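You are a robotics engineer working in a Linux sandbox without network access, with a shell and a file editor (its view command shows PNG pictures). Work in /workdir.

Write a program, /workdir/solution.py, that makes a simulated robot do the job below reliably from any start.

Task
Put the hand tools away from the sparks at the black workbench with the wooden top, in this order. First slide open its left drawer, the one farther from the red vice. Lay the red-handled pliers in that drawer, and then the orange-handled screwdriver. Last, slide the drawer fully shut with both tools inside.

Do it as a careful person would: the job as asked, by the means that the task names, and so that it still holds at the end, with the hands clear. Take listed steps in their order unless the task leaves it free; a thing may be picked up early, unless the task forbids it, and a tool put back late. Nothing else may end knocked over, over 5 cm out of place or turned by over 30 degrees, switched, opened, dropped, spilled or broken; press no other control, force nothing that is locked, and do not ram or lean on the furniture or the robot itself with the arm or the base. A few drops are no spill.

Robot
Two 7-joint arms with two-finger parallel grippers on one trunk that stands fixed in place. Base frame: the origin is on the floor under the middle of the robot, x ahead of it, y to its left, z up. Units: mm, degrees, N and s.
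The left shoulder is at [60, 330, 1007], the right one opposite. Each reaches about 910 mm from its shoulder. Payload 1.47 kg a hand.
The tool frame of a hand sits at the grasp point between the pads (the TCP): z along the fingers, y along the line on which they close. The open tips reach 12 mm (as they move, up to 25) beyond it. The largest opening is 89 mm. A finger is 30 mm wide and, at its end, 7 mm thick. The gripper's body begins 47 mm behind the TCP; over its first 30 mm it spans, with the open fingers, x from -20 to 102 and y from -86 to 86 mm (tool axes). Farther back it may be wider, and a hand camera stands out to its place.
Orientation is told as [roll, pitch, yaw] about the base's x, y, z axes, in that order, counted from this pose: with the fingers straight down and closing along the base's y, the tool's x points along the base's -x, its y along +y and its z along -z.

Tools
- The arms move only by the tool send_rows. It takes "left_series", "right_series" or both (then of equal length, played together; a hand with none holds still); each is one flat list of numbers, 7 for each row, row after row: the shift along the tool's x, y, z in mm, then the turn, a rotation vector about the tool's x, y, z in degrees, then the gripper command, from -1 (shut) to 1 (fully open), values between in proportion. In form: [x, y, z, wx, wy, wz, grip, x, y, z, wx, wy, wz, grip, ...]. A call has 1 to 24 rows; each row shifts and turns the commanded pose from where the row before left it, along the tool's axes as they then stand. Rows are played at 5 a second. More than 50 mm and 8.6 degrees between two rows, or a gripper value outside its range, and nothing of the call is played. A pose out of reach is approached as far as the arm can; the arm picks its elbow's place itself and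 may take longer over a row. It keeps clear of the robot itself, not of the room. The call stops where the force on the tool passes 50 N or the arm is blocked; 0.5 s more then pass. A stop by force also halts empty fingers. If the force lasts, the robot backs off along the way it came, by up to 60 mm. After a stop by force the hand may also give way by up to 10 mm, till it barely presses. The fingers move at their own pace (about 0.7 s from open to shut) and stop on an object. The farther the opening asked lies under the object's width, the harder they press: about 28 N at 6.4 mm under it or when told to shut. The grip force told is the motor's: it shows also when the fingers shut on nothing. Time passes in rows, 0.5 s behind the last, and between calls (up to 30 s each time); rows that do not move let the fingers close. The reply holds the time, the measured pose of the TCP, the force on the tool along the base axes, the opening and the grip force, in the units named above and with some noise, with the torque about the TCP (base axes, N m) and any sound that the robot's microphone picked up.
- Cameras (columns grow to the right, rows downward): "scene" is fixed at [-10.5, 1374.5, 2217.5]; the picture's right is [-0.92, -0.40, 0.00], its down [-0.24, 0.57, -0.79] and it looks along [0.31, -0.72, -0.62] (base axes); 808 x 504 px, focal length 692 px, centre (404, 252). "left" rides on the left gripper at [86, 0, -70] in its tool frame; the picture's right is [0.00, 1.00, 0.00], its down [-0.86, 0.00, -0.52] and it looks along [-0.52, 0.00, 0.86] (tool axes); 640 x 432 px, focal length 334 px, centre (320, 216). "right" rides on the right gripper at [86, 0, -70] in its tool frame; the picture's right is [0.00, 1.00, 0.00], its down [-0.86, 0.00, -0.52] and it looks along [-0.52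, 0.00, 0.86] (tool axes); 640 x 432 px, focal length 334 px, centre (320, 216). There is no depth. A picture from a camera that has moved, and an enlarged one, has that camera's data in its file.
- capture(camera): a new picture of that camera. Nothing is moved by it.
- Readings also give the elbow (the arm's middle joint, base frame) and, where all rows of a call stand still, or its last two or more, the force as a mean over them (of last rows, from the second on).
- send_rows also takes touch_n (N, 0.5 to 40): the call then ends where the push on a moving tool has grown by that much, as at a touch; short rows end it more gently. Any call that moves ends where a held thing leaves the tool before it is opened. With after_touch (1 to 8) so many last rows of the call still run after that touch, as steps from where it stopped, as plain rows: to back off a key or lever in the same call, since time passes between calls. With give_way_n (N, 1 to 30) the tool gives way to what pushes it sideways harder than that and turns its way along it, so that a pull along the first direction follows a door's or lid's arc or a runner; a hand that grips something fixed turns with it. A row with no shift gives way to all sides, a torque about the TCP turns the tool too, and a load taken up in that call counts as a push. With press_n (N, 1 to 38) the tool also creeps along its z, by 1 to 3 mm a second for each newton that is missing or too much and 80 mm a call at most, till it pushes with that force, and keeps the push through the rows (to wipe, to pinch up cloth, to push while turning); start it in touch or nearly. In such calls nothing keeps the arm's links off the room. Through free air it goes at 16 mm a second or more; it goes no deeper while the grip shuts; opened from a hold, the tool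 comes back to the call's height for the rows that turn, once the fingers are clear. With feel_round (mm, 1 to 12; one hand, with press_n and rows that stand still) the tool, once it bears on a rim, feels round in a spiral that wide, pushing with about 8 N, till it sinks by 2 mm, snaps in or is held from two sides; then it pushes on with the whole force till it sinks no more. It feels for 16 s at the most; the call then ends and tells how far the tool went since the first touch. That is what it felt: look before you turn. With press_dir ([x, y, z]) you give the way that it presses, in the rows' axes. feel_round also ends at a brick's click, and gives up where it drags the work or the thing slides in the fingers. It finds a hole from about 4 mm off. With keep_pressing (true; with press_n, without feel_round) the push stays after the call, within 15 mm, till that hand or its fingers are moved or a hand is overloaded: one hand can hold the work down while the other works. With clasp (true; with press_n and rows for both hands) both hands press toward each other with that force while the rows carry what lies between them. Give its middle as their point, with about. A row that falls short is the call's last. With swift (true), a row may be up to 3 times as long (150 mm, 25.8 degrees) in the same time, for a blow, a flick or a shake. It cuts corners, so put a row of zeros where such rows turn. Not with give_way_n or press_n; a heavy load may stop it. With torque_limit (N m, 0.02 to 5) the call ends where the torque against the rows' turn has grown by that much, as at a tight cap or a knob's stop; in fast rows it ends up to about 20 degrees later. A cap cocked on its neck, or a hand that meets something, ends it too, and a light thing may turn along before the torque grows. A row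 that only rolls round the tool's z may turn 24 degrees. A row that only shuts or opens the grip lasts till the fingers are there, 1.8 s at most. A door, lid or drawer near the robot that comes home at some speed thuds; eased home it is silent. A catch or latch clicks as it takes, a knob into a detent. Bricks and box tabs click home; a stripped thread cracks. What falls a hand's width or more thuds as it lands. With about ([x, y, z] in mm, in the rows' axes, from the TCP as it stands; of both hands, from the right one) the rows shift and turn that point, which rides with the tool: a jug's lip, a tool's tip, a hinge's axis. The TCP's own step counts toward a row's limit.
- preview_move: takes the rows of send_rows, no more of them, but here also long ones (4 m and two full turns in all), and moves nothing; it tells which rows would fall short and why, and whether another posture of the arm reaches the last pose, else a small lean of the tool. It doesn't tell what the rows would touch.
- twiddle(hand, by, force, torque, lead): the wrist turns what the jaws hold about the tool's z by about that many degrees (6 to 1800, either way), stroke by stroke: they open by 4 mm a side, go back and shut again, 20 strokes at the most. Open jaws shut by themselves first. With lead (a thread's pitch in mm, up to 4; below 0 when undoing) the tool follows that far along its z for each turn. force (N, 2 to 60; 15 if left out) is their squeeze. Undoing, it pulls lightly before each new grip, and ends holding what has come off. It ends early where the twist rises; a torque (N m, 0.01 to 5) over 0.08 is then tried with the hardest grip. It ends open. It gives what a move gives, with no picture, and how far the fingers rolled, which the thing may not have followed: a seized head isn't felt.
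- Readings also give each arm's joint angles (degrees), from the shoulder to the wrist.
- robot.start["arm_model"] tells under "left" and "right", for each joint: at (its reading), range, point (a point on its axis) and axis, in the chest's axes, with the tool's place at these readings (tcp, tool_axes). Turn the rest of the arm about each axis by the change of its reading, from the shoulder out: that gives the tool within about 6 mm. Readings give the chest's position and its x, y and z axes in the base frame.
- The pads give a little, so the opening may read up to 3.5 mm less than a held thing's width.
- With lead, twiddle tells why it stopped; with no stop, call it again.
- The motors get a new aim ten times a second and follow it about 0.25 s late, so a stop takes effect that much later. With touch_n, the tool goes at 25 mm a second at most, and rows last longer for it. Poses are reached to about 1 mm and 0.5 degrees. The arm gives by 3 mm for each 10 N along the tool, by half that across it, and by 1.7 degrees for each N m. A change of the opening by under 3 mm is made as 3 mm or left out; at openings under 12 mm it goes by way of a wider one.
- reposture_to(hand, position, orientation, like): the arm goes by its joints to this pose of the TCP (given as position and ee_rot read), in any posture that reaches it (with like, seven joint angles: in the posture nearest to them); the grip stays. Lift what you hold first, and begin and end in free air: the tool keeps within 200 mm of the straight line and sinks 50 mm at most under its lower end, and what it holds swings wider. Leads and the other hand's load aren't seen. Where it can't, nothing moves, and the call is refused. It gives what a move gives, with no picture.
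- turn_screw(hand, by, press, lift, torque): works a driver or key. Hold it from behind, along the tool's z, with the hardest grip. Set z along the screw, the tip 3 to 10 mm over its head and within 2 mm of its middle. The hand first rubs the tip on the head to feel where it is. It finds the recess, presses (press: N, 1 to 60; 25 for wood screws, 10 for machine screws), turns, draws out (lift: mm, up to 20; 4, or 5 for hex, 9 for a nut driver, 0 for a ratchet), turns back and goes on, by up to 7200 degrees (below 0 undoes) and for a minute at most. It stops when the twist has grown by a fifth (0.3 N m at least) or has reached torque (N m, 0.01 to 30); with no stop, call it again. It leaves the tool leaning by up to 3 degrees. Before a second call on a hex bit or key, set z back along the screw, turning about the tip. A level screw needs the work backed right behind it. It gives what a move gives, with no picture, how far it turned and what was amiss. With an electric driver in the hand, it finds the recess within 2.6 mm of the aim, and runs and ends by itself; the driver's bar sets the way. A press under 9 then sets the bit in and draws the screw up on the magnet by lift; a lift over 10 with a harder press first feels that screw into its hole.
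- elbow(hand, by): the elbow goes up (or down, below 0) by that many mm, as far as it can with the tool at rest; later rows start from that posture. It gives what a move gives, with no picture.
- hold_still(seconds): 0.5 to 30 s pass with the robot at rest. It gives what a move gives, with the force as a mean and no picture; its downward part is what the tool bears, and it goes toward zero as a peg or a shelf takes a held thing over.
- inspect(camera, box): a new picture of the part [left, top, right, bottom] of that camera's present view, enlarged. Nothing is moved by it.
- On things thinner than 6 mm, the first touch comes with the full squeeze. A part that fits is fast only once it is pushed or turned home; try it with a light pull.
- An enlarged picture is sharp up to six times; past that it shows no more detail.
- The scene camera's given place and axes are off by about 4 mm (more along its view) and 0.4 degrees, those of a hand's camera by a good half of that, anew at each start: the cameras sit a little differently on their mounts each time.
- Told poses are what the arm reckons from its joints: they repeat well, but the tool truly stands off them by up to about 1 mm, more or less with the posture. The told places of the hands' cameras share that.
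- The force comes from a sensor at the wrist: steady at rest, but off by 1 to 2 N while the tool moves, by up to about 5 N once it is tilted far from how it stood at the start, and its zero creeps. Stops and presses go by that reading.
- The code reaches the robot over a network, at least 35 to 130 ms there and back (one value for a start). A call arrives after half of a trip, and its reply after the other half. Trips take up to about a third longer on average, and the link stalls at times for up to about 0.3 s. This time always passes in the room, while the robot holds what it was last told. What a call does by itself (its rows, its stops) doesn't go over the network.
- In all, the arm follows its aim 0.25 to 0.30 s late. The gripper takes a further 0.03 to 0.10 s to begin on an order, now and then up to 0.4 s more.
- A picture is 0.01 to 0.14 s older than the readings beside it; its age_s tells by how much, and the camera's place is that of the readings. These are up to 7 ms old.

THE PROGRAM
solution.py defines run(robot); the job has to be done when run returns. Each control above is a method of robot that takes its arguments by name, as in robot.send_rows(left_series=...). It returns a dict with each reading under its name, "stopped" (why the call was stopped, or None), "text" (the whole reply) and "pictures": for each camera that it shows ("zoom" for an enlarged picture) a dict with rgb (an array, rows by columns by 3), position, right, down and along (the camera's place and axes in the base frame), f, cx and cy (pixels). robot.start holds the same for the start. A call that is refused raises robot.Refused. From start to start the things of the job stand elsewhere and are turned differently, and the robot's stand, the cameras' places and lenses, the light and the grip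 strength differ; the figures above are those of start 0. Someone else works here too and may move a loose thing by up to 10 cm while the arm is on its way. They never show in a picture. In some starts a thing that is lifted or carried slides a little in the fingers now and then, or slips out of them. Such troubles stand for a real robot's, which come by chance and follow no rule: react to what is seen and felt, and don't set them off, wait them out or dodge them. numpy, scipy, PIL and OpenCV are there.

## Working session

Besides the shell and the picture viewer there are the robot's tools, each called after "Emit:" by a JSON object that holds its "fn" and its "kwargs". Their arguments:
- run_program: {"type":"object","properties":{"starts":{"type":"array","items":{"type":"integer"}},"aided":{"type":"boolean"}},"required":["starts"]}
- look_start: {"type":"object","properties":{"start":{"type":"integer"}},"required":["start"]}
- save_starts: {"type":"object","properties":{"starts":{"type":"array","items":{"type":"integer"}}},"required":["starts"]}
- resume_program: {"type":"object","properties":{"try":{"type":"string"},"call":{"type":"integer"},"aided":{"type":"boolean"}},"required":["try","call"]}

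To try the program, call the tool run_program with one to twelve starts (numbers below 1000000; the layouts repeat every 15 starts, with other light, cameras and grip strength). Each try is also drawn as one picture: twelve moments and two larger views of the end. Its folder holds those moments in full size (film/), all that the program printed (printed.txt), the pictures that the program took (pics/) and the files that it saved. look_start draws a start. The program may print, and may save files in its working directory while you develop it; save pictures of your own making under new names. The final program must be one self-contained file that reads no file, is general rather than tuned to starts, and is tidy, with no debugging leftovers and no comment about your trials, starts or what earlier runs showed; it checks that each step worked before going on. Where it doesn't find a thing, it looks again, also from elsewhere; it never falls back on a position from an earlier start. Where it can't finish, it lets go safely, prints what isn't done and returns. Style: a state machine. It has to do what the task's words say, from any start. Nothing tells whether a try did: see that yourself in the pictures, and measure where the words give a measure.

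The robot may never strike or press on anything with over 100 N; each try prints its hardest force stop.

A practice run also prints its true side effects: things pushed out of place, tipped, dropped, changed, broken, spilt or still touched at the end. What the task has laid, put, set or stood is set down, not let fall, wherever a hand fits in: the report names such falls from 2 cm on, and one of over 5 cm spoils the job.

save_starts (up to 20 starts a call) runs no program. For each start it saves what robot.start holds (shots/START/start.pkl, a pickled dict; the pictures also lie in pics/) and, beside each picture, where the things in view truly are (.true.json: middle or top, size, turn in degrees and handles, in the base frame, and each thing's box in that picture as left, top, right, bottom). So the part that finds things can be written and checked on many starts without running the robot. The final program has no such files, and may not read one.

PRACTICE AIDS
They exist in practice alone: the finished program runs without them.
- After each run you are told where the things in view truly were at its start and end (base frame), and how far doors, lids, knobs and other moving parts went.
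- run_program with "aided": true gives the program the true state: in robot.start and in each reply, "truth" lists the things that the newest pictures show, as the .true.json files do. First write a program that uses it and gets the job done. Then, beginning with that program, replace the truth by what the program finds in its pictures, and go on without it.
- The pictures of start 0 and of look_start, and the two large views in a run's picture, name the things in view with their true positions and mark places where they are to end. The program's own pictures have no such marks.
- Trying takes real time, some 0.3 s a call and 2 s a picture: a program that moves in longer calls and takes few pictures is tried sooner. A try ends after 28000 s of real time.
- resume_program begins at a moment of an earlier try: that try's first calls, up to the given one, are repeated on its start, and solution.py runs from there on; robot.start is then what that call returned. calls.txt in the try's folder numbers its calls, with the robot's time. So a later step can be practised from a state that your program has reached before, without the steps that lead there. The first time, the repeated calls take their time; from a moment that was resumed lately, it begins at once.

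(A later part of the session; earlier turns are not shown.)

```bash
cd /workdir && cat src/c_vision.py
```

```text
# ---------------------------------------------------------------- seeing

def patch(xs, ys, z=0.0):
    return np.array([[x, y, z] for x in xs for y in ys], float)


def mirrored(points):
    points = np.array(points, float)
    return np.vstack([points, points * [1, -1, 1]])


def colour_ratios(rgb):
    """How much redder than green, and greener than blue, each pixel is."""
    level = np.log(rgb + 8.0)
    return level[..., 0] - level[..., 1], level[..., 1] - level[..., 2]


def colour_cast(picture):
    """A camera's tint, taken from the greyest large part of a picture of the room."""
    rgb = cv2.GaussianBlur(picture["rgb"].astype(np.float32), (0, 0), 2)
    u, v = colour_ratios(rgb[(rgb.min(axis=2) > 50) & (rgb.max(axis=2) < 245)])
    grey = (u + v > np.percentile(u + v, 5)) & (u + v < np.percentile(u + v, 30))
    return float(np.median(u[grey])), float(np.median(v[grey]))


class View:
    """A picture as maps of how red, orange, wooden ... each pixel is; NaN where the robot hides the room."""

    def __init__(self, picture, cast, balls, hand=None):
        self.position = np.array(picture["position"], float)
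        self.axes = np.array([picture["right"], picture["down"], picture["along"]], float)
        self.focal, self.centre = picture["f"], np.array([picture["cx"], picture["cy"]])
        rgb = cv2.GaussianBlur(picture["rgb"].astype(np.float32), (0, 0), 0.7)
        u, v = colour_ratios(rgb)
        u, v = u - cast[0], v - cast[1]
        light = np.log(rgb.mean(axis=2) + 20)
        lit = ramp(rgb[..., 0], 35, 60)
        warm = cv2.GaussianBlur(u + v, (0, 0), 1.2)
        burnt = rgb[..., 0] > 245
        around = cv2.medianBlur(np.ascontiguousarray(picture["rgb"]), 51).astype(np.float32)
        self.maps = {
            "red": ramp(u - 0.8 * np.maximum(v, 0), 0.25, 0.45) * lit,
            "orange": ramp(u, 0.2, 0.33) * ramp(v, 0.18, 0.3) * lit,
            "dull": ramp(rgb.max(axis=2), 170, 120) * ramp(u + v, 0.3, 0.15),
            "wood": np.where(burnt & (warm < 0.18), np.nan,
                             ramp(warm, 0.11, 0.18) * ramp(warm, 0.6, 0.45) * ramp(rgb[..., 0], 60, 90)),
            "odd": ramp(np.abs(np.log((rgb + 20) / (around + 20))).sum(axis=2)
                        + 3 * np.abs(v + cast[1] - colour_ratios(around)[1]), 0.3, 0.8),
            "glint": ramp(light - cv2.morphologyEx(light, cv2.MORPH_OPEN, np.ones((25, 25))), 0.25, 1.0),
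            "light": light,
        }
        self.hidden = self._robot_mask(rgb.shape[:2], balls, hand)
        for name, values in self.maps.items():
            self.maps[name] = np.pad(np.where(self.hidden, np.nan, values).astype(np.float32), 1,
                                     constant_values=np.nan)

    def _robot_mask(self, shape, balls, hand):
        mask = np.zeros(shape, np.uint8)
        pixels, depths = self.project(balls[:, :3])
        for pixel, depth, ball in zip(pixels, depths, balls):
            if depth > 2 * ball[3]:
                radius = self.focal * ball[3] * np.linalg.norm(ball[:3] - self.position) / depth ** 2
                cv2.circle(mask, tuple(int(c) for c in pixel), int(1.1 * radius), 1, -1)
        if hand is not None:
            pose, opening = hand
            inner, tip = opening / 2 - 2, tip_reach(opening) + 1
            blocks = [((-16, 15), (inner, inner + 12), (tip - 45, tip)),
                      ((-16, 15), (inner, inner + 22), (tip - 70, tip - 38))]
            for side, block in itertools.product((-1, 1), blocks):
                corners = np.array(list(itertools.product(*block))) * [1, side, 1]
                hull = cv2.convexHull(self.project(corners @ pose.R.T + pose.p)[0].astype(np.int32))
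                cv2.fillConvexPoly(mask, hull, 1)
        return mask > 0

    def project(self, points):
        local = (points - self.position) @ self.axes.T
        depth = np.maximum(local[..., 2], 1e-3)
        return self.centre + self.focal * local[..., :2] / depth[..., None], depth

    def read(self, name, points):
        """A map's values where these points of the room show."""
        values = self.maps[name]
        pixels = self.project(points)[0] + 1
        return values[np.clip(pixels[..., 1], 0, values.shape[0] - 1).astype(int),
                      np.clip(pixels[..., 0], 0, values.shape[1] - 1).astype(int)]


def mean_seen(values, least):
    """The mean of the last axis without its NaNs; if under the share least is seen, it fades to zero."""
    return np.nansum(values, axis=-1) / np.maximum(np.isfinite(values).sum(axis=-1), least * values.shape[-1])


def best_match(view, looks, around, reach, step, swing, notch):
    """Try a model (map, points, weight) on a grid of places round a guess; the best score and place."""
    offsets = np.arange(-reach, reach + step / 2, step)
    origins = patch(offsets, offsets) + around.p
    best = (-np.inf, around)
    for yaw in around.yaw + np.arange(-swing, swing + notch / 2, notch):
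        R = turn(UP, yaw)
        scores = sum(weight * mean_seen(view.read(name, origins[:, None] + points @ R.T), 0.6)
                     for name, points, weight in looks)
        if scores.max() > best[0]:
            best = (scores.max(), Place(*origins[scores > scores.max() - 1e-3].mean(axis=0), wrap(yaw)))
    return best


Tool = namedtuple("Tool", "name colour area looks coloured_at ends grip_at axis_height width opening release rolls skews")
Fit = namedtuple("Fit", "score place tool")


def pliers(spread):
    """The pliers, nose towards +x, with each leg swung out by so many degrees about the hinge."""
    hinge = np.array([46.0, 0.0, 0.0])
    spine = [(-83, 20.5), (-72, 21), (-60, 21), (-48, 21), (-36, 20.3), (-24, 19.2), (-12, 17.8), (0, 16), (9, 15)]

    def legs(points):
        return mirrored((np.array(points, float) - hinge) @ turn(UP, -spread).T + hinge)

    looks = [("red", legs([[x, y + dy, 0] for x, y in spine for dy in (-3.5, 3.5)]), 1.0),
             ("red", legs([[x, y + dy, 0] for x, y in spine for dy in (-11, 11)]), -0.6),
             ("red", legs(patch((-97, -92, 21, 26), (15, 20))), -0.3),
             ("odd", legs(patch(range(36, 85, 8), (-5,))), 0.15),
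             ("odd", patch(range(-157, -108, 8), (-5, 5)), -0.15)]
    return Tool(name="pliers", colour="red", area=(500, 7000), looks=looks, coloured_at=-36.0, ends=(-88, 88),
                grip_at=spread - 4.0, axis_height=7.0, width=51.0, opening=min(89.0, 76.0 + 2 * spread),
                release=68.0, rolls=(0, -4, 4), skews=(0, -12, 12, -24, 24))


def screwdriver():
    """The screwdriver, from its handle's middle with the tip towards +x."""
    looks = [("orange", patch((-47, -43, -39), (-10, -7, 7, 10), 5), 0.3),
             ("orange", patch((32, 37, 42, 47), (-8, -3, 3, 8), 5), 0.3),
             ("dull", patch(range(-30, 25, 6), (-11, 0, 11), 5), 0.35),
             ("orange", patch(range(-30, 25, 6), (0,), 10), -0.2),
             ("orange", patch((30, 32, 34), (-6, 0, 6), 5), 0.1),
             ("orange", patch((-34, -32, -30), (-6, 0, 6), 5), -0.1),
             ("orange", mirrored([[-44, 20, 0], [-58, 5, 0], [58, 7, 0], [34, 17, 0], [40, 17, 0], [46, 17, 0]]), -0.3),
             ("odd", patch(range(60, 145, 8), (0,)), 0.15),
             ("odd", patch(range(-140, -55, 8), (0,)), -0.15)]
    return Tool(name="screwdriver", colour="orange", area=(80, 2500), looks=looks, coloured_at=0.0, ends=(-52, 151),
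                grip_at=2.0, axis_height=15.5, width=32.0, opening=60.0, release=52.0,
                rolls=(0, -8, 8, -16, 16), skews=(0, -16, 16, -32, 32))


# The tools in the order of the task, each in all the shapes that it can take.
TOOLS = {"pliers": [pliers(spread) for spread in range(0, 19, 2)], "screwdriver": [screwdriver()]}

_BOW = [(0, 0), (0, 12), (1, 24), (2, 36), (4, 46), (9, 56), (20, 62), (32, 63)]
HANDLE_LOOKS = [("glint", mirrored([[x + dx, y, 0] for x, y in _BOW for dx in (-2.5, 0, 2.5)]), 1.0),
                ("glint", mirrored([[x + dx, y, 0] for x, y in _BOW[:5] for dx in (-14, 14)]), -0.7),
                ("glint", mirrored(patch((0, 10, 20, 30), (80, 90))), -0.5)]


def best_fit(fits):
    return max((fit for fit in fits if fit), key=lambda fit: fit.score, default=None)


def refine_tool(view, shapes, guess, reach):
    """Fit a tool near a guess, either way round and in each of its shapes."""
    def fit(tools, places, *grid):
        return best_fit(Fit(*best_match(view, tool.looks, place, *grid), tool) for tool in tools for place in places)

    _, rough, tool = fit(shapes[::3], [guess], reach, 5, 180, 8)
    flipped = Place(*rough.to_base([2 * tool.coloured_at, 0, 0]), rough.yaw + 180)
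    return fit(shapes, [fit(shapes, [rough, flipped], 8, 2, 9, 3).place], 2, 1, 3, 1)


def find_tool(view, name, bench, xs, ys, surface):
    """Search a level area of the bench (ranges in its axes) for a tool; its fit, or None."""
    def in_area(fit):
        x, y, _ = bench.to_local(fit.place.to_base([tool.coloured_at, 0, 0]))
        return xs[0] < x < xs[1] and ys[0] < y < ys[1]

    step, tool = 3, TOOLS[name][0]
    if surface < TOP_Z:
        x, _, z = bench.to_local(view.position)
        xs = xs[0], min(xs[1], *(-x * (edge - surface) / (z - edge) for edge in (TOP_Z, UNDERSIDE_Z)))
    if xs[1] - xs[0] < 20:
        return None
    grid = np.broadcast_arrays(np.arange(*xs, step)[:, None], np.arange(*ys, step), surface + tool.axis_height)
    cells = bench.to_base(np.stack(grid, axis=-1))
    coloured = view.read(tool.colour, cells) > 0.5
    count, labels = cv2.connectedComponents(cv2.dilate(coloured.astype(np.uint8), np.ones((15, 15))))
    blobs = [cells[coloured & (labels == label)] for label in range(1, count)]
    fits = [refine_tool(view, TOOLS[name], Place(*blob.mean(axis=0), 0.0), 55)
            for blob in sorted(blobs, key=len, reverse=True)[:8]
            if tool.area[0] < len(blob) * step ** 2 < tool.area[1]]
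    return best_fit(fit for fit in fits if fit.score > 0.65 and in_area(fit))


def find_bench(views):
    """Fit the rectangle of the top to where all pictures show wood at its height; its score and the bench's axes."""
    step, half = 10, 2000
    line = np.arange(-half, half, step)
    cells = np.stack(np.broadcast_arrays(line[None], line[:, None], TOP_Z), axis=-1)
    wood = np.array([view.read("wood", cells) for view in views])
    seen = np.isfinite(wood).any(axis=0)
    evidence = (mean_seen(np.moveaxis(wood, 0, -1), 1e-3) + np.nan_to_num(wood, nan=1).min(axis=0) - 1) * seen
    depth, length = int(TOP_DEPTH / step), int((LEFT_END - RIGHT_END) / step)
    middle = half // step
    best = (-np.inf, None)
    for yaw in np.arange(-100, 100, 1.0):
        turned = cv2.warpAffine(evidence.astype(np.float32), cv2.getRotationMatrix2D((middle, middle), yaw, 1),
                                evidence.shape)
        inside = cv2.boxFilter(turned, -1, (depth, length), anchor=(0, 0), normalize=False)
        border = cv2.boxFilter(turned, -1, (depth + 12, length + 12), anchor=(6, 6), normalize=False) - inside
        scores = (inside - border)[:-length, middle + 20:middle + 120] / (depth * length)
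        row, column = np.unravel_index(scores.argmax(), scores.shape)
        if scores.max() > best[0]:
            corner = np.array([column + 20 - 0.5, row - middle - 0.5, 0]) * step
            best = (scores.max(), Place(*(turn(UP, yaw) @ (corner - [0, RIGHT_END, 0])), yaw))
    return best


def find_front_edge(view, bench):
    """Fit the line where the top's wooden edge ends above the black drawer front; the corrected axes or None."""
    xs, ys = np.arange(-60, 90, 0.5), np.arange(-450, LEFT_END - 40, 6.0)
    light = view.read("light", bench.to_base(np.stack(np.broadcast_arrays(xs[None], ys[:, None], UNDERSIDE_Z), -1)))
    light = cv2.blur(light, (3, 1))
    rise = np.nan_to_num(np.minimum(light[:, 32:] - light[:, :-32], light[:, 22:-10] - light[:, 10:-22]))
    rows = np.flatnonzero(rise.max(axis=1) > 0.6)
    if len(rows) < 25:
        return None
    edge = np.array([xs[16:-16][rise[row] > 0.8 * rise[row].max()].mean() for row in rows])
    ys = ys[rows]
    far = len(rows) // 2
    slope = np.median((edge[far:] - edge[:-far]) / (ys[far:] - ys[:-far]))
    near = np.abs(edge - slope * ys - np.median(edge - slope * ys)) < 3
    if near.sum() < 25:
        return None
    slope, offset = np.polyfit(ys[near], edge[near], 1)
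    return Place(*bench.to_base([offset, 0, 0]), bench.yaw - np.degrees(np.arctan(slope)))


def find_handle(view, bench, pulled, reach):
    """The handle's middle in the bench's axes, looked for round the drawer's supposed travel; or None."""
    guess = Place(*bench.to_base([BAR_X - pulled, 0, BAR_Z]), bench.yaw)
    score, place = best_match(view, HANDLE_LOOKS, guess, reach, 2, 0, 1)
    return bench.to_local(place.p) if score > 0.3 else None
```

```bash
cd /workdir && cat src/d_plan.py src/e_rig.py
```

```text
# ---------------------------------------------------------------- planning

LOOKOUT = np.array([0.0, -35, 0, 95, 0, 60, 0])
# The robot's base plate, mast and head, as pairs of corners.
STAND = np.array([[[-160, -460, 0], [160, 460, 740]], [[-150, -45, 740], [-60, 45, 1420]],
                  [[-150, -110, 1420], [20, 110, 1640]]], float)


def box_gap(balls, boxes):
    """The least distance between balls and boxes (pairs of corners)."""
    outside = np.maximum(boxes[:, 0] - balls[:, None, :3], balls[:, None, :3] - boxes[:, 1]).clip(min=0)
    return (np.linalg.norm(outside, axis=2) - balls[:, 3:]).min()


def ball_gap(first, second):
    return (np.linalg.norm(first[:, None, :3] - second[:, :3], axis=2) - first[:, 3:] - second[:, 3]).min()


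def bench_boxes(pulled, headroom=0.0):
    """The bench in its own axes with the drawer pulled out so far, and headroom for the things on it."""
    face = FRONT_X - pulled
    return np.array([
        [[0, RIGHT_END, UNDERSIDE_Z], [TOP_DEPTH, LEFT_END, TOP_Z + headroom]],
        [[FRONT_X - 5, RIGHT_END, 0], [TOP_DEPTH, LEFT_END, UNDERSIDE_Z]],
        [[-130, RIGHT_END + 70, 760], [180, RIGHT_END + 280, 1080]],
        [[TOP_DEPTH, -3000, 0], [TOP_DEPTH + 500, 3000, 3000]],
        [[face, -DRAWER_HALF, 730], [face + FRONT_THICKNESS, DRAWER_HALF, DRAWER_RIM_Z]],
        [[face, DRAWER_INNER_HALF, 730], [FRONT_X, DRAWER_HALF, DRAWER_RIM_Z]],
        [[face, -DRAWER_HALF, 730], [FRONT_X, -DRAWER_INNER_HALF, DRAWER_RIM_Z]],
        [[face, -DRAWER_HALF, 730], [FRONT_X, DRAWER_HALF, DRAWER_FLOOR_Z + headroom]],
        [[BAR_X - pulled - 6, -70, BAR_Z - 7], [face, 70, BAR_Z + 7]]], float)


class Planner:
    """Plays an arm's moves through beforehand, against the bench, the robot's stand and the other arm."""

    def __init__(self, arm, bench, pulled, other_balls):
        self.arm, self.bench, self.pulled, self.other = arm, bench, pulled, other_balls

    def clear(self, joints, opening, roaming=False, pulled=None):
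        """At work the fingers may meet the bench and the hand come near it; roaming, all keeps well off."""
        fingers, hand, forearm, upper = self.arm.outline(joints, opening)
        front = np.vstack([fingers, hand])
        moving = np.vstack([front, forearm])
        if (ball_gap(front, np.vstack([self.arm.post(), upper])) < 5 or box_gap(moving, STAND) < 10
                or ball_gap(np.vstack([moving, upper]), self.other) < 15):
            return False
        if self.bench is None:
            return (front[:, 2] - front[:, 3]).min() > TOP_Z + 130
        balls = moving if roaming else np.vstack([hand, forearm])
        balls = np.c_[self.bench.to_local(balls[:, :3]), balls[:, 3]]
        boxes = bench_boxes(self.pulled if pulled is None else pulled, 60.0 if roaming else 0.0)
        return box_gap(balls, boxes) > (20 if roaming else 4)

    def trace(self, joints, poses, opening, pulled=None):
        """The joints after following straight legs through the poses, or None where that is not safe."""
        for pose in between(self.arm.forward(joints)[0], poses, 35, 12):
            after = self.arm.solve(pose, joints)
            if (after is None or np.abs(after - joints).max() > 30 or not self.arm.comfortable(after)
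                    or not self.clear(after, opening, pulled=pulled)):
                return None
            joints = after
        return joints

    def route(self, start, goal, opening):
        """Joint angles to pass through on a free way from start to goal, or None."""
        def raised(joints):
            return np.r_[joints[0], LOOKOUT[1:4], joints[4:]]

        def free(first, second):
            count = int(np.abs(second - first).max() / 3) + 2
            return all(self.clear(joints, opening, roaming=np.abs(joints - start).max() > 6)
                       for joints in np.linspace(first, second, count)[1:])

        middle = raised((start + goal) / 2)
        scatter = np.random.default_rng(0).normal(size=(60, 7)) * [35, 20, 25, 25, 50, 35, 50]
        detours = np.clip(middle + scatter, self.arm.low + 10, self.arm.high - 10)
        options = [[], [middle], [raised(goal)], [raised(start)], [raised(start), raised(goal)]]
        for vias in options + [[detour] for detour in detours]:
            stops = [start] + vias + [goal]
            if all(free(first, second) for first, second in zip(stops, stops[1:])):
                return stops[1:]
        return None

    def viewpoints(self, mount, target, direction, distance):
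        """Postures in which the hand camera, mounted so on the tool, looks along direction at the target."""
        across = heading(self.bench.yaw + 90)
        found = []
        for roll in (0, 180, 25, -25, 155, -155, 55, -55, 125, -125):
            right = turn(direction, roll) @ (across - direction * (across @ direction))
            right /= np.linalg.norm(right)
            camera = turn(right, -6) @ np.c_[right, np.cross(direction, right), direction]
            R = camera @ mount.R.T
            pose = Pose(target - distance * direction - R @ mount.p, R)
            found += [joints for joints in self.arm.postures(pose) if self.clear(joints, 89, roaming=True)]
            if found and roll in (180, -155):
                break
        return found


HANDLE_OPENING = 36.0
FLAT_TILT = 8.0
TILT_AT = 130.0
OPEN_ENOUGH = 245

HandleGrip = namedtuple("HandleGrip", "side slant tilt")


def handle_pose(bench, grip, pulled, tilt, back=0.0):
    """The fingers above and below the handle's bar, tilted down round it and slanted along it."""
    R = (turn(UP, bench.yaw) @ turn((0, 1, 0), tilt) @ turn(UP, grip.slant)
         @ np.array([[0, 0, 1], [grip.side, 0, 0], [0, grip.side, 0]], float))
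    back += 2 + 0.1 * (tilt + abs(grip.slant))
    return Pose(bench.to_base([BAR_X - pulled, 0, BAR_Z]) - back * R[:, 2], R)


def handle_tilt(grip, pulled):
    """Under the top's overhang the hand has to lie flat; out in the open it may steepen."""
    return grip.tilt if pulled > TILT_AT else FLAT_TILT


def handle_approach(bench, grip, pulled):
    """Three poses: in free air, before the handle and at it."""
    tilt = handle_tilt(grip, pulled)
    above = handle_pose(bench, grip, pulled, max(tilt, 40), back=50)
    room = np.clip(110 - pulled, 0, 70)
    return [shifted(above, (TOP_Z + 80 - above.p[2]) * UP - room * heading(bench.yaw)),
            handle_pose(bench, grip, pulled, tilt, back=50), handle_pose(bench, grip, pulled, tilt)]


def free_pulls(bench):
    """The travels, the longest first, that leave room for a hand in the drawer and keep it off the robot's stand."""
    def gap(pulled):
        face = bench.to_base(patch((FRONT_X - pulled,), np.linspace(-DRAWER_HALF, DRAWER_HALF, 30), 735))
        return box_gap(np.c_[face, np.zeros(len(face))], STAND)

    return [pulled for pulled in range(300, OPEN_ENOUGH, -10) if gap(pulled) > 8] or [OPEN_ENOUGH + 5]


def plan_stroke(planners, start, ends):
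    """Ways to slide the drawer from start to one of ends, the best first: planner, first posture, grip and end."""
    for end, (tilt, slant) in itertools.product(ends, sorted(
            itertools.product((FLAT_TILT, 30, 50), (0, -15, 15, -30, 30)), key=lambda c: c[0] + abs(c[1]))):
        for planner, side in itertools.product(planners, (1, -1)):
            grip = HandleGrip(side, slant, tilt)
            for joints in planner.arm.postures(handle_approach(planner.bench, grip, start)[0]):
                if planner.clear(joints, 89, roaming=True) and stroke_is_safe(planner, joints, grip, start, end):
                    yield planner, joints, grip, end


def stroke_is_safe(planner, joints, grip, start, end):
    bench = planner.bench
    first, last = handle_tilt(grip, start), handle_tilt(grip, end)
    stages = [(TILT_AT, first), (TILT_AT, last)] * (first != last) + [(end, last)]
    stroke = [handle_pose(bench, grip, *stage) for stage in stages]
    for poses, pulled in ((handle_approach(bench, grip, start), start), (stroke, 0.0),
                          (handle_approach(bench, grip, end)[::-1], end)):
        joints = planner.trace(joints, poses, HANDLE_OPENING, pulled)
        if joints is None:
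            return False
    return True


HOVER_Z = TOP_Z + 125
CARRY_HEIGHT = 85.0

Grasp = namedtuple("Grasp", "facing skew pitch roll")
Carry = namedtuple("Carry", "slot swing early inside")


def tips_depth(R, opening):
    """How far the lowest corner of the finger tips lies below the TCP."""
    corners = patch((-15, 15), (-opening / 2 - 7, opening / 2 + 7), tip_reach(opening))
    return -(corners @ R[2]).min()


def grasp_opening(tool, grasp):
    return min(89.0, tool.opening + 0.6 * abs(grasp.skew))


def grasp_pose(tool, place, grasp):
    """The fingers either side of a tool, their tips just clear of the top as they shut."""
    R = hand_down(place.yaw + grasp.facing + grasp.skew, grasp.pitch, grasp.roll)
    openings = np.linspace(tool.width, grasp_opening(tool, grasp), 4)
    z = TOP_Z + 0.5 + max(tips_depth(R, opening) for opening in openings)
    contact = R[:, 0] * -0.2 * grasp.pitch
    contact = contact + R[:, 2] * (TOP_Z + tool.axis_height - z - contact[2]) / R[2, 2]
    middle = place.to_base([tool.grip_at, 0, 0]) - contact
    return Pose(np.array([middle[0], middle[1], z]), R)


def as_gripped(tool, place, grasp):
    """Where a tool lies once the shutting fingers have squared it up."""
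    yaw = place.yaw + grasp.skew
    return Place(*(place.to_base([tool.grip_at, 0, 0]) - tool.grip_at * heading(yaw)), yaw)


def draw_back(arm, point):
    """The step towards the shoulder that keeps a rising hand within reach."""
    outward = point - arm.shoulder
    return -np.clip(np.hypot(*outward[:2]) - 610, 0, 55) * heading(bearing(outward))


def way_up(arm, pose):
    """The poses from a hand on the top or in the drawer up into free air."""
    back = draw_back(arm, pose.p)
    if pose.p[2] > TOP_Z:
        return [shifted(pose, max(0.0, HOVER_Z - pose.p[2]) * UP + back)]
    return [shifted(pose, (TOP_Z + 30 - pose.p[2]) * UP), shifted(pose, (HOVER_Z - pose.p[2]) * UP + back)]


def grasp_approach(arm, tool, place, grasp):
    """Three poses: in free air, with the finger tips just above the tool, and at the grasp."""
    pose = grasp_pose(tool, place, grasp)
    near = shifted(pose, (2 * tool.axis_height + 12) / pose.R[2, 2] * pose.R[:, 2])
    return way_up(arm, near) + [near, pose]


def carry_path(planner, tool, place, carry, held):
    """The poses from a grasp, over the top and then over the drawer only, down to the drawer's floor."""
    bench = planner.bench
    anchor = place.to_base([tool.grip_at, 0, 0]) * [1, 1, 0] + TOP_Z * UP
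    start = bench.to_local(anchor)
    lifted = bench.to_local(anchor + CARRY_HEIGHT * UP + draw_back(planner.arm, anchor))
    lifted[0] = max(lifted[0], min(start[0], carry.inside))
    edge = np.array([carry.inside, np.clip(lifted[1], -170, 170), lifted[2]])
    if abs(lifted[1]) < 170:
        edge[0] = min(edge[0], lifted[0])
    slot = np.array([(FRONT_X + FRONT_THICKNESS - planner.pulled) / 2, carry.slot, lifted[2]])
    slot -= heading(place.yaw + carry.swing - bench.yaw) * (np.mean(tool.ends) - tool.grip_at)

    def pose_at(point, swing):
        R = turn(UP, swing)
        return Pose(bench.to_base(point) + R @ (held.p - anchor), R @ held.R)

    part_way = carry.early * carry.swing
    poses = [pose_at(start + 10 * UP, 0), pose_at(lifted, 0)]
    for first, second, swings in ((lifted, edge, (0, part_way)), (edge, slot, (part_way, carry.swing))):
        poses += [pose_at(first + part * (second - first), np.interp(part, (0, 1), swings))
                  for part in (0.25, 0.5, 0.75, 1)]
    return poses + [pose_at([slot[0], slot[1], DRAWER_FLOOR_Z], carry.swing)]


def plan_carry(planner, joints, tool, place, slots):
    """The poses of a carry that the arm can make from the grasp that it has at these joints, or None."""
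    arm = planner.arm
    held = arm.forward(joints)[0]
    square = [wrap(planner.bench.yaw + side - place.yaw) for side in (90, -90)]
    swings = sorted((abs(swing + lap) + 5 * abs(askew), swing + lap + askew)
                    for swing in square for lap in (-360, 0, 360) for askew in (0, -20, 20)
                    if abs(joints[6] - arm.sense * (swing + lap)) < 230 and abs(swing + lap) < 270)
    for (_, swing), slot in itertools.product(swings, slots):
        end = carry_path(planner, tool, place, Carry(slot, swing, 0, 0), held)[-1]
        if not any(planner.clear(posture, tool.release) for posture in arm.postures(end)):
            continue
        for early, inside in ((0.5, 80), (0, 80), (0.5, 30), (0, 30), (1, 30)):
            poses = carry_path(planner, tool, place, Carry(slot, swing, early, inside), held)
            if planner.trace(joints, poses + way_up(arm, poses[-1]), tool.release) is not None:
                return poses
    return None


def plan_pick(planners, tool, place, slots):
    """Ways to take a tool to the drawer, the squarest grasp first: planner, first posture and grasp."""
    styles = sorted(itertools.product(tool.skews, range(0, 49, 8), tool.rolls),
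                    key=lambda style: abs(style[0]) + style[1] + 2.5 * abs(style[2]))
    for style, planner, facing in itertools.product(styles, planners, (0, 180)):
        grasp = Grasp(facing, *style)
        poses = grasp_approach(planner.arm, tool, place, grasp)
        if not all(planner.arm.within_reach(pose) for pose in poses):
            continue
        for first in planner.arm.postures(poses[0]):
            joints = planner.trace(first, poses, grasp_opening(tool, grasp))
            if (joints is not None and planner.clear(first, 89, roaming=True)
                    and plan_carry(planner, joints, tool, as_gripped(tool, place, grasp), slots)):
                yield planner, first, grasp


def plan_rake(planners, tool, place):
    """Ways to draw a tool that lies too far off nearer with shut fingers: planner, first posture and poses."""
    middle = place.to_base([tool.grip_at, 0, 0]) * [1, 1, 0] + (TOP_Z + 3) * UP
    for pitch, planner in itertools.product(range(16, 65, 8), planners):
        outward = heading(bearing(middle - planner.arm.shoulder))
        across = heading(place.yaw + 90)
        across *= np.sign(across @ outward)
        stroke = min(60.0, planner.bench.to_local(middle)[0] - 55)
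        R = hand_down(bearing(outward), pitch)
        gap = 10 + 2 * tool.axis_height * np.tan(np.radians(pitch))
        behind = Pose(middle + (tool.opening / 2 - 12 + gap) * across - R @ [-15, 0, tip_reach(0)], R)
        end = shifted(behind, -(gap + stroke) * across)
        above = shifted(behind, (2 * tool.axis_height + 8) * UP)
        poses = way_up(planner.arm, above) + [above, behind, end, shifted(end, 8 * across + 20 * UP)]
        for first in planner.arm.postures(poses[0]):
            if stroke > 10 and planner.trace(first, poses + way_up(planner.arm, poses[-1]), 0.0) is not None:
                yield planner, first, poses


# ---------------------------------------------------------------- driving the robot

LEVEL = np.diag([-1.0, 1.0, -1.0])


class Rig:
    """The robot's controls in terms of poses in the base frame, and its latest readings."""

    def __init__(self, robot):
        self.robot = robot
        self.readings = dict(robot.start)
        self.arms = [Arm(robot.start, name) for name in ("left", "right")]
        self.aims = {arm.name: self.pose(arm) for arm in self.arms}
        self.grips = {arm.name: self.opening(arm) for arm in self.arms}
        pictures = robot.start["pictures"]
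        self.casts = {camera: colour_cast(picture) for camera, picture in pictures.items()}
        self.mounts = {}
        for arm in self.arms:
            picture, tool = pictures[arm.name], self.pose(arm)
            self.mounts[arm.name] = Pose((picture["position"] - tool.p) @ tool.R,
                                         tool.R.T @ np.c_[picture["right"], picture["down"], picture["along"]])

    def pose(self, arm):
        turned = Rotation.from_euler("xyz", self.readings[arm.name + "_ee_rot"], degrees=True)
        return Pose(np.array(self.readings[arm.name + "_position"], float), turned.as_matrix() @ LEVEL)

    def joints(self, arm):
        return np.array(self.readings[arm.name + "_joint angles"], float)

    def opening(self, arm):
        return self.readings[arm.name + "_opening"]

    def lag(self, arm):
        return np.linalg.norm(self.pose(arm).p - self.aims[arm.name].p)

    def balls(self, arms):
        return np.vstack([balls for arm in arms
                          for balls in arm.outline(self.joints(arm), self.opening(arm)) + (arm.post(),)])

    def other(self, arm):
        return [each for each in self.arms if each is not arm]

    def view_of(self, camera, picture):
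        carrier = next((arm for arm in self.arms if arm.name == camera), None)
        hand = carrier and (self.pose(carrier), self.opening(carrier))
        return View(picture, self.casts[camera], self.balls(self.other(carrier)), hand)

    def look(self, camera):
        return self.view_of(camera, self.robot.capture(camera=camera)["pictures"][camera])

    def _command(self, control, **arguments):
        try:
            reply = control(**arguments)
        except self.robot.Refused as refusal:
            raise Trouble(f"the robot refused the move ({refusal})") from None
        self.readings.update(reply)
        return reply["stopped"] or ("out of reach" in reply["text"] and "the pose is out of reach")

    def _play(self, arm, rows, **options):
        grip = float(np.clip(self.grips[arm.name] / 44.5 - 1, -1, 1))
        series = [float(value) for row in rows for value in (*row, grip)]
        stopped = self._command(self.robot.send_rows, **{arm.name + "_series": series}, **options)
        if stopped:
            self.aims[arm.name] = self.pose(arm)
        return stopped

    def set_grip(self, arm, opening):
        self.grips[arm.name] = opening
        self._play(arm, [np.zeros(6)])

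    def feel(self, arm, poses, step=5.0, swing=4.0, **options):
        """Follow straight legs through the poses; why the arm stopped on the way, if it did."""
        path = between(self.aims[arm.name], poses, step, swing)
        for first in range(0, len(path), 24):
            rows = []
            for pose in path[first:first + 24]:
                aim = self.aims[arm.name]
                rows.append([*((pose.p - aim.p) @ aim.R),
                             *Rotation.from_matrix(aim.R.T @ pose.R).as_rotvec(degrees=True)])
                self.aims[arm.name] = pose
            stopped = self._play(arm, rows, **options)
            if stopped:
                return stopped
        return None

    def move(self, arm, poses, step=30.0, swing=7.0, **options):
        """As feel, where nothing is expected to be in the way."""
        stopped = self.feel(arm, poses, step, swing, **options)
        if stopped or self.lag(arm) > 12:
            self.aims[arm.name] = self.pose(arm)
            raise Trouble(stopped or "the hand fell short of its aim")

    def reposture(self, arm, goal):
        """Go straight in the joints, in stretches short enough for the tool not to swing wide."""
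        start = self.joints(arm)
        count = int(np.ceil((np.abs(goal - start) / [50, 35, 50, 45, 70, 60, 150]).max()))
        for joints in np.linspace(start, goal, count + 1)[1:]:
            pose = arm.forward(joints)[0]
            orientation = Rotation.from_matrix(pose.R @ LEVEL).as_euler("xyz", degrees=True)
            stopped = self._command(self.robot.reposture_to, hand=arm.name, position=pose.p.tolist(),
                                    orientation=orientation.tolist(), like=joints.tolist())
            self.aims[arm.name] = pose
            if stopped or self.lag(arm) > 12:
                self.aims[arm.name] = self.pose(arm)
                raise Trouble(stopped or "the arm did not arrive")
```

```bash
cd /workdir && cat src/f_job.py; cat dev/trace.py
```

```text
# ---------------------------------------------------------------- the job

SLOTS = (-125.0, 125.0)
MOST_STATES, MOST_TROUBLES = 200, 15

# Ways to look at a point: (lean from straight down towards the bench, turn to the bench's left).
FROM_THE_FRONT = ((45, 0), (40, 20), (40, -20), (55, 0), (35, 0))
FROM_ABOVE = ((10, 0), (18, 40), (18, -40), (0, 0), (45, 0), (45, 40), (45, -40))


class Job:
    """The state machine. Each state is a method that returns the next one, or None at the end."""

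    def __init__(self, robot):
        self.rig = Rig(robot)
        self.arm = None            # the arm at work
        self.bench = None          # the bench's axes
        self.located = False       # whether they have been fixed from close by
        self.pulled = 0.0          # how far the drawer is out
        self.handle_grip = None    # set while the hand is at the handle
        self.tool = self.place = self.grasp = None
        self.carry = None          # the way to the drawer, set while a tool is held
        self.lifted = set()        # names of the tools that have left the top
        self.inside = {}           # places of the tools seen in the drawer, by name
        self.opened = self.home = self.shut = False
        self.troubles = Counter()

    def run(self):
        state = self.survey
        for _ in range(MOST_STATES):
            try:
                state = state()
            except Trouble as trouble:
                print(f"{state.__name__}: {trouble}")
                self.troubles[state.__name__] += 1
                state = self.recover if sum(self.troubles.values()) < MOST_TROUBLES else None
            if state is None:
                break
        self.finish()

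    # ---- getting about

    def planner(self, arm):
        return Planner(arm, self.bench, self.pulled, self.rig.balls(self.rig.other(arm)))

    def lookout(self, arm, aside=0.0):
        """A raised posture from which the hand camera overlooks this arm's half of the bench."""
        towards = bearing(self.bench.to_base([250, 300 * arm.side - 200, 0]) - arm.shoulder) if self.bench else 0.0
        return np.r_[arm.sense * (towards + aside), LOOKOUT[1:]]

    def planners(self, target):
        """A planner for each arm, the nearer first, with the other arm taken to be at its lookout."""
        def parked(arm):
            return np.vstack(arm.outline(self.lookout(arm), 89) + (arm.post(),))

        arms = sorted(self.rig.arms, key=lambda arm: np.linalg.norm(arm.shoulder - target))
        return [Planner(arm, self.bench, self.pulled, parked(*self.rig.other(arm))) for arm in arms]

    def travel(self, arm, goal):
        if np.abs(self.rig.joints(arm) - goal).max() > 1.5:
            stops = self.planner(arm).route(self.rig.joints(arm), goal, self.rig.opening(arm))
            if stops is None:
                raise Trouble("no free way for the arm")
            for stop in stops:
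                self.rig.reposture(arm, stop)

    def park(self):
        for arm in sorted(self.rig.arms, key=lambda arm: arm is not self.arm):
            self.travel(arm, self.lookout(arm))

    def begin(self, plans):
        """Take an arm to the first posture of the first plan that it can get to; that plan, or None."""
        for plan in itertools.islice(plans, 6):
            arm, joints = plan[0].arm, plan[1]
            other, = self.rig.other(arm)
            try:
                if np.abs(self.rig.joints(other) - self.lookout(other)).max() > 10:
                    self.travel(other, self.lookout(other))
                self.travel(arm, joints)
            except Trouble:
                continue
            self.arm = arm
            return plan
        return None

    def views_of(self, point, angles, distance):
        """Hand camera pictures of a point in the bench's axes, from one angle after the other."""
        def effort(plan):
            arm, joints = plan[0].arm, plan[1]
            return np.abs(joints - self.rig.joints(arm)).sum() + 150 * (arm is not self.arm)

        target = self.bench.to_base(point)
        for lean, slant in angles:
            direction = turn(UP, self.bench.yaw + slant) @ turn((0, 1, 0), -lean) @ -UP
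            plans = [(planner, joints) for planner in self.planners(target)
                     for joints in planner.viewpoints(self.rig.mounts[planner.arm.name], target, direction, distance)]
            if self.begin(sorted(plans, key=effort)):
                self.rig.set_grip(self.arm, 89.0)
                yield self.rig.look(self.arm.name)

    # ---- finding the bench and its drawer

    def survey(self):
        rig = self.rig
        views = [rig.look(camera) for camera in rig.casts]
        score, bench = find_bench(views)
        self.bench = bench if score > 0.35 else None
        for aside in (0, -35, 35):
            for arm in rig.arms:
                self.travel(arm, self.lookout(arm, aside))
            views += [rig.look(camera) for camera in rig.casts]
            score, bench = find_bench(views)
            if score > 0.65:
                self.bench = bench
                return self.find_drawer
        raise Trouble("the workbench is not to be seen")

    def find_drawer(self):
        """The top's front edge gives the drawer's way; the handle next to the top's left end is the one wanted."""
        for view in self.views_of([BAR_X, 0, BAR_Z], FROM_THE_FRONT, 380):
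            bench = find_front_edge(view, self.bench)
            handle = find_handle(view, bench, 0, 100) if bench else None
            if handle is not None and abs(handle[0] - BAR_X) < 15:
                self.bench = Place(*bench.to_base([(handle[0] - BAR_X) / 2, handle[1], 0]), bench.yaw)
                self.located = True
                return self.open_drawer
        raise Trouble("the left drawer's handle is not to be seen")

    # ---- sliding the drawer

    def open_drawer(self):
        end = self.take_handle(free_pulls(self.bench))
        if self.pulled < 25:
            self.slide(25, step=3, force=36)    # out of its catch
        self.stroke(end)
        self.leave_handle()
        return self.check_open

    def check_open(self):
        """Look into the drawer: how far it is out and which tools lie in it decide what comes next."""
        handle = None
        for view in self.views_of([(FRONT_X - self.pulled) / 2, 0, DRAWER_FLOOR_Z], FROM_ABOVE, 440):
            if handle is None:
                handle = find_handle(view, self.bench, self.pulled, 40)
            for name in self.lifted - set(self.inside):
                fit = find_tool(view, name, self.bench, (FRONT_X - self.pulled, 250),
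                                (-DRAWER_INNER_HALF, DRAWER_INNER_HALF), DRAWER_FLOOR_Z)
                if fit:
                    self.inside[name] = fit.place
                elif self.on_top(view, name):
                    self.lifted.remove(name)
            if handle is not None and self.lifted <= set(self.inside):
                break
        if handle is None:
            raise Trouble("the drawer's handle is not where it was left")
        if abs(BAR_X - handle[0] - self.pulled) > 12:
            self.pulled = BAR_X - handle[0]
        if len(self.inside) == len(TOOLS):
            return self.shut_drawer
        if self.pulled < OPEN_ENOUGH:
            return self.open_drawer
        self.opened = True
        return self.look_for_tool

    def shut_drawer(self):
        self.take_handle([0])
        if self.pulled > 20:
            self.stroke(20)
        self.home = self.slide(-20, step=2, force=20) and self.pulled < 7
        self.leave_handle()
        return self.check_shut

    def check_shut(self):
        """The drawer counts as shut if it was felt to come home and its handle is seen back under the top."""
        for view in self.views_of([BAR_X - self.pulled, 0, BAR_Z], FROM_THE_FRONT, 380):
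            handle = find_handle(view, find_front_edge(view, self.bench) or self.bench, self.pulled, 50)
            if handle is None:
                continue
            self.pulled = max(0.0, BAR_X - handle[0])
            if len(self.inside) < len(TOOLS):
                return self.open_drawer
            self.shut = self.home and self.pulled < 10
            return None if self.shut else self.shut_drawer
        raise Trouble("the drawer's handle is not to be seen")

    def take_handle(self, ends):
        """Grip the handle in a way that serves for sliding the drawer to one of ends; that end."""
        plans = plan_stroke(self.planners(self.bench.to_base([-self.pulled, 0, BAR_Z])), self.pulled, ends)
        failures = self.troubles["open_drawer"] + self.troubles["shut_drawer"]
        plan = self.begin(itertools.islice(plans, failures % 3, None))
        if plan is None:
            raise Trouble("the handle is out of reach")
        _, _, self.handle_grip, end = plan
        _, before, at = handle_approach(self.bench, self.handle_grip, self.pulled)
        self.rig.set_grip(self.arm, HANDLE_OPENING)
        self.rig.move(self.arm, [before], step=20)
        self.rig.feel(self.arm, [at], touch_n=6)
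        self.close_on_handle()
        return end

    def close_on_handle(self):
        """Shut the fingers on the bar and let the hand rest where the bar has drawn it."""
        rig, arm = self.rig, self.arm
        rig.set_grip(arm, 0.0)
        if not 6 < rig.opening(arm) < 18:
            raise Trouble("the fingers did not close on the handle")
        rig.move(arm, [Pose(rig.pose(arm).p, rig.aims[arm.name].R)])

    def slide(self, travel, step, force):
        """Move the held handle along the runners to this travel. True if it met this force on the way."""
        rig, arm, inward = self.rig, self.arm, heading(self.bench.yaw)
        held = rig.pose(arm).p
        goal = Pose(held + (self.pulled - travel) * inward, rig.aims[arm.name].R)
        stopped = rig.feel(arm, [goal], step=step, touch_n=force)
        self.pulled -= (rig.pose(arm).p - held) @ inward
        if rig.opening(arm) < 6:
            raise Trouble("the handle slipped from the fingers")
        return bool(stopped) or rig.lag(arm) > 12

    def stroke(self, end):
        """Slide the drawer over the free part of its way, tilting the hand round the bar where that is planned."""
        tilt = handle_tilt(self.handle_grip, self.pulled)
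        if tilt != handle_tilt(self.handle_grip, end):
            self.stroke_to(TILT_AT)
            self.rig.set_grip(self.arm, 22.0)
            pose = handle_pose(self.bench, self.handle_grip, self.pulled, handle_tilt(self.handle_grip, end))
            self.rig.move(self.arm, [pose], swing=5)
            self.close_on_handle()
        self.stroke_to(end)

    def stroke_to(self, travel):
        if self.slide(travel, step=5, force=18):
            raise Trouble(f"the drawer sticks {self.pulled:.0f} mm out")

    def leave_handle(self):
        rig, arm = self.rig, self.arm
        above = handle_approach(self.bench, self.handle_grip, self.pulled)[0]
        rig.set_grip(arm, HANDLE_OPENING)
        here = rig.pose(arm)
        room = np.clip(self.bench.to_local(here.p)[0] - BAR_X + self.pulled + 50, 0, 50)
        rig.move(arm, [shifted(here, -room * here.R[:, 2])], step=12)
        self.handle_grip = None
        rig.move(arm, [above], step=20)

    # ---- putting a tool away

    def on_top(self, view, name):
        return find_tool(view, name, self.bench, (-40, TOP_DEPTH), (RIGHT_END, LEFT_END + 20), TOP_Z)

    def look_for_tool(self):
        """Find the first tool that is not in the drawer yet: from the lookouts, else along the bench."""
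        name = next(name for name in TOOLS if name not in self.inside)
        self.park()
        fit = best_fit(self.on_top(self.rig.look(camera), name) for camera in self.rig.casts)
        for y in (-150, 150, -450, -750):
            fit = fit or best_fit(self.on_top(view, name) for view in self.views_of([200, y, TOP_Z], [(25, 0)], 420))
        if fit is None:
            raise Trouble(f"the {name} cannot be seen")
        _, self.place, self.tool = fit
        self.lifted.discard(name)
        return self.reach_for_tool

    def free_slots(self):
        """Where across the drawer the tool may be laid, the best place first."""
        def across(place):
            return self.bench.to_local(place.p)[1]

        if self.inside:
            return [max(SLOTS, key=lambda slot: min(abs(slot - across(place)) for place in self.inside.values()))]
        return sorted(SLOTS, key=lambda slot: abs(slot - across(self.place)))

    def sight_tool(self):
        """Find the tool anew with the working hand's camera: whether it lies as it was thought to, None if unseen."""
        x, y, _ = self.bench.to_local(self.place.p)
        fit = find_tool(self.rig.look(self.arm.name), self.tool.name, self.bench,
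                        (max(-40, x - 220), x + 220), (y - 220, y + 220), TOP_Z)
        if fit is None:
            return None
        same = (np.linalg.norm(fit.place.p - self.place.p) < 20 and abs(wrap(fit.place.yaw - self.place.yaw)) < 10
                and abs(fit.tool.grip_at - self.tool.grip_at) < 5)
        _, self.place, self.tool = fit
        return bool(same)

    def reach_for_tool(self):
        plans = plan_pick(self.planners(self.place.p), self.tool, self.place, self.free_slots())
        plan = self.begin(itertools.islice(plans, self.troubles["take_tool"] % 3, None))
        if plan is None:
            return self.rake_tool
        self.grasp = plan[2]
        self.rig.set_grip(self.arm, grasp_opening(self.tool, self.grasp))
        return self.check_tool

    def check_tool(self):
        return {True: self.take_tool, False: self.reach_for_tool, None: self.look_for_tool}[self.sight_tool()]

    def rake_tool(self):
        plan = self.begin(plan_rake(self.planners(self.place.p), self.tool, self.place))
        if plan is None:
            raise Trouble(f"the {self.tool.name} cannot be reached")
        self.rig.set_grip(self.arm, 89.0)
        if self.sight_tool():
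            _, above, *stroke = plan[2]
            self.rig.set_grip(self.arm, 0.0)
            self.rig.move(self.arm, [above], step=20)
            self.rig.move(self.arm, stroke, step=5, touch_n=10)
            self.rise()
        return self.look_for_tool

    def take_tool(self):
        """Come down to just above the tool, look a last time, and close the fingers on it."""
        rig, arm, grasp, planner = self.rig, self.arm, self.grasp, self.planner(self.arm)
        _, near, pose = grasp_approach(arm, self.tool, self.place, grasp)
        if planner.trace(rig.joints(arm), [near, pose], grasp_opening(self.tool, grasp)) is None:
            return self.reach_for_tool
        rig.move(arm, [near], step=5, touch_n=5)
        if not self.sight_tool():
            self.rise()
            return self.check_tool
        tool = self.tool
        _, near, pose = grasp_approach(arm, tool, self.place, grasp)
        rig.move(arm, [near], step=5, touch_n=5)
        if rig.feel(arm, [pose], step=3, touch_n=3) and rig.pose(arm).p[2] > pose.p[2] + 3:
            raise Trouble("the fingers met something on their way down")
        rig.set_grip(arm, 0.0)
        if not -12 < rig.opening(arm) - tool.width < 6:
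            raise Trouble(f"the fingers did not close on the {tool.name}")
        self.carry = plan_carry(planner, rig.joints(arm), tool, as_gripped(tool, self.place, grasp), self.free_slots())
        if self.carry is None:
            raise Trouble(f"there is no way to the drawer with the {tool.name} held so")
        self.lifted.add(tool.name)
        return self.carry_tool

    def carry_tool(self):
        for poses, step in ((self.carry[:2], 12), (self.carry[2:-1], 22)):
            stopped = self.rig.feel(self.arm, poses, step=step, swing=7)
            self.check_hold()
            if stopped:
                raise Trouble(stopped)
        return self.lay_tool

    def lay_tool(self):
        rig, arm, rest = self.rig, self.arm, self.carry[-1]
        rig.feel(arm, [shifted(rest, 25 * UP)], step=5, touch_n=5)
        self.check_hold()
        self.set_down(rest.p[2])
        if rig.pose(arm).p[2] > rest.p[2] + 18:
            raise Trouble(f"the {self.tool.name} came down on something")
        self.let_go()
        return self.check_open

    def check_hold(self):
        if self.rig.opening(self.arm) < self.tool.width - 20 or "left the tool" in self.rig.readings["text"]:
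            self.carry = None
            raise Trouble(f"the {self.tool.name} slipped from the fingers")

    def set_down(self, rest_z):
        """Lower the held tool till it bears; one that hangs askew is pressed a little more to bring it level."""
        for push in (2.5, 6.0):
            here = self.rig.aims[self.arm.name]
            if here.p[2] > rest_z + 4:
                self.rig.feel(self.arm, [shifted(here, (rest_z - 3 - here.p[2]) * UP)], step=3, touch_n=push)
                self.check_hold()

    def put_back(self):
        """Take the held tool back along its way and set it down where it lay."""
        here = self.rig.pose(self.arm).p
        passed = np.argmin([np.linalg.norm(pose.p - here) for pose in self.carry[:-1]])
        self.rig.feel(self.arm, self.carry[passed::-1], step=12, swing=7)
        self.check_hold()
        self.set_down(self.carry[0].p[2] - 10)

    def let_go(self):
        self.rig.set_grip(self.arm, max(self.tool.release, self.rig.grips[self.arm.name]))
        self.carry = None
        self.rise()

    def rise(self):
        rig, arm = self.rig, self.arm
        here = rig.aims[arm.name]
        rig.move(arm, [shifted(here, -15 * here.R[:, 2])], step=8)
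        rig.move(arm, way_up(arm, rig.aims[arm.name]), step=25)

    # ---- getting out of trouble, and the end

    def free_hand(self):
        """Put down or let go of whatever is held and get the hand into free air."""
        if self.handle_grip:
            self.leave_handle()
        elif self.carry:
            self.put_back()
            self.let_go()
        elif self.tool and self.rig.pose(self.arm).p[2] < HOVER_Z - 10 and self.rig.pose(self.arm).R[2, 2] < -0.4:
            self.let_go()

    def recover(self):
        self.free_hand()
        if not self.located:
            return self.survey
        return self.check_open if self.pulled > 100 else self.check_shut

    def finish(self):
        try:
            self.free_hand()
            self.park()
        except Trouble as trouble:
            print(f"The arms could not be parked: {trouble}")
        undone = ["opening the drawer"] * (not self.opened) \
            + [f"laying the {name} in the drawer" for name in TOOLS if name not in self.inside] \
            + ["shutting the drawer"] * (not self.shut)
        print(f"Not done: {', '.join(undone)}." if undone else "Both tools are in the left drawer, and it is shut.")


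def run(robot):
    Job(robot).run()


# ---- development tracing
np.set_printoptions(precision=1,suppress=True,linewidth=200)
import functools, builtins
_LOG=open('trace.txt','w')
def _log(*a): builtins.print(*a,file=_LOG,flush=True)
def print(*a): builtins.print(*[str(x)[:150] for x in a]); _log('!!',*a)
def _wrap(cls,name,fmt):
    f=getattr(cls,name)
    @functools.wraps(f)
    def g(*a,**k):
        r=f(*a,**k); s=fmt(r,*a,**k)
        if s: _log(s)
        return r
    setattr(cls,name,g)
def _st(name):
    f=getattr(Job,name)
    @functools.wraps(f)
    def g(self):
        _log(f"== {name} t={self.rig.readings['time_s']} pulled={self.pulled:.1f} arm={self.arm and self.arm.name}"+(f" {self.grasp}" if name=='take_tool' else '')+(f" {self.handle_grip}" if name=='leave_handle' else '')+(f" bench={np.array(self.bench)}" if name in('find_drawer','open_drawer') else ''))
        return f(self)
    setattr(Job,name,g)
for _n in 'survey find_drawer open_drawer leave_handle check_open shut_drawer check_shut look_for_tool reach_for_tool check_tool rake_tool take_tool carry_tool lay_tool recover put_back'.split():
    if hasattr(Job,_n): _st(_n)
def _extra(s): return [l for l in s.readings['text'].split('\n') if not l.startswith(('left_','right_','chest','time_s','left joints','right joints','stopped in','stops so'))]
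def _pl(r,s,arm,rows,**k):
    return f"   rows {arm.name[0]} n={len(rows)} {k.get('touch_n','')} p={s.pose(arm).p} err={s.pose(arm).p-s.aims[arm.name].p} F={np.array(s.readings[arm.name+'_force'])} w={s.opening(arm)} g={s.readings[arm.name+'_grip_force']} q={s.joints(arm).round().astype(int)} {(r or '')[:70]} {_extra(s) or ''}"
_wrap(Rig,'_play',_pl)
_wrap(Rig,'reposture',lambda r,s,arm,goal:f"   post {arm.name[0]} p={s.pose(arm).p} q={s.joints(arm).round().astype(int)} dq={np.abs(s.joints(arm)-goal).max():.1f} {[l for l in _extra(s) if 'lean' in l or 'heard' in l] or ''}")
def _fn(name,fmt):
    f=globals()[name]
    def g(*a,**k):
        r=f(*a,**k); _log('   '+name,fmt(r,*a)); return r
    globals()[name]=g
_fn('find_tool',lambda r,v,t,*a:f"{t} z{a[-1]:.0f} "+(f"{r[0]:.2f} {np.array(r[1])} g={r[2].grip_at}" if r else '-'))
_fn('find_bench',lambda r,*a:f"{r[0]:.2f} {np.array(r[1])}")
_fn('find_front_edge',lambda r,*a:f"{np.array(r)}")
_fn('find_handle',lambda r,*a:f"{r}")
```

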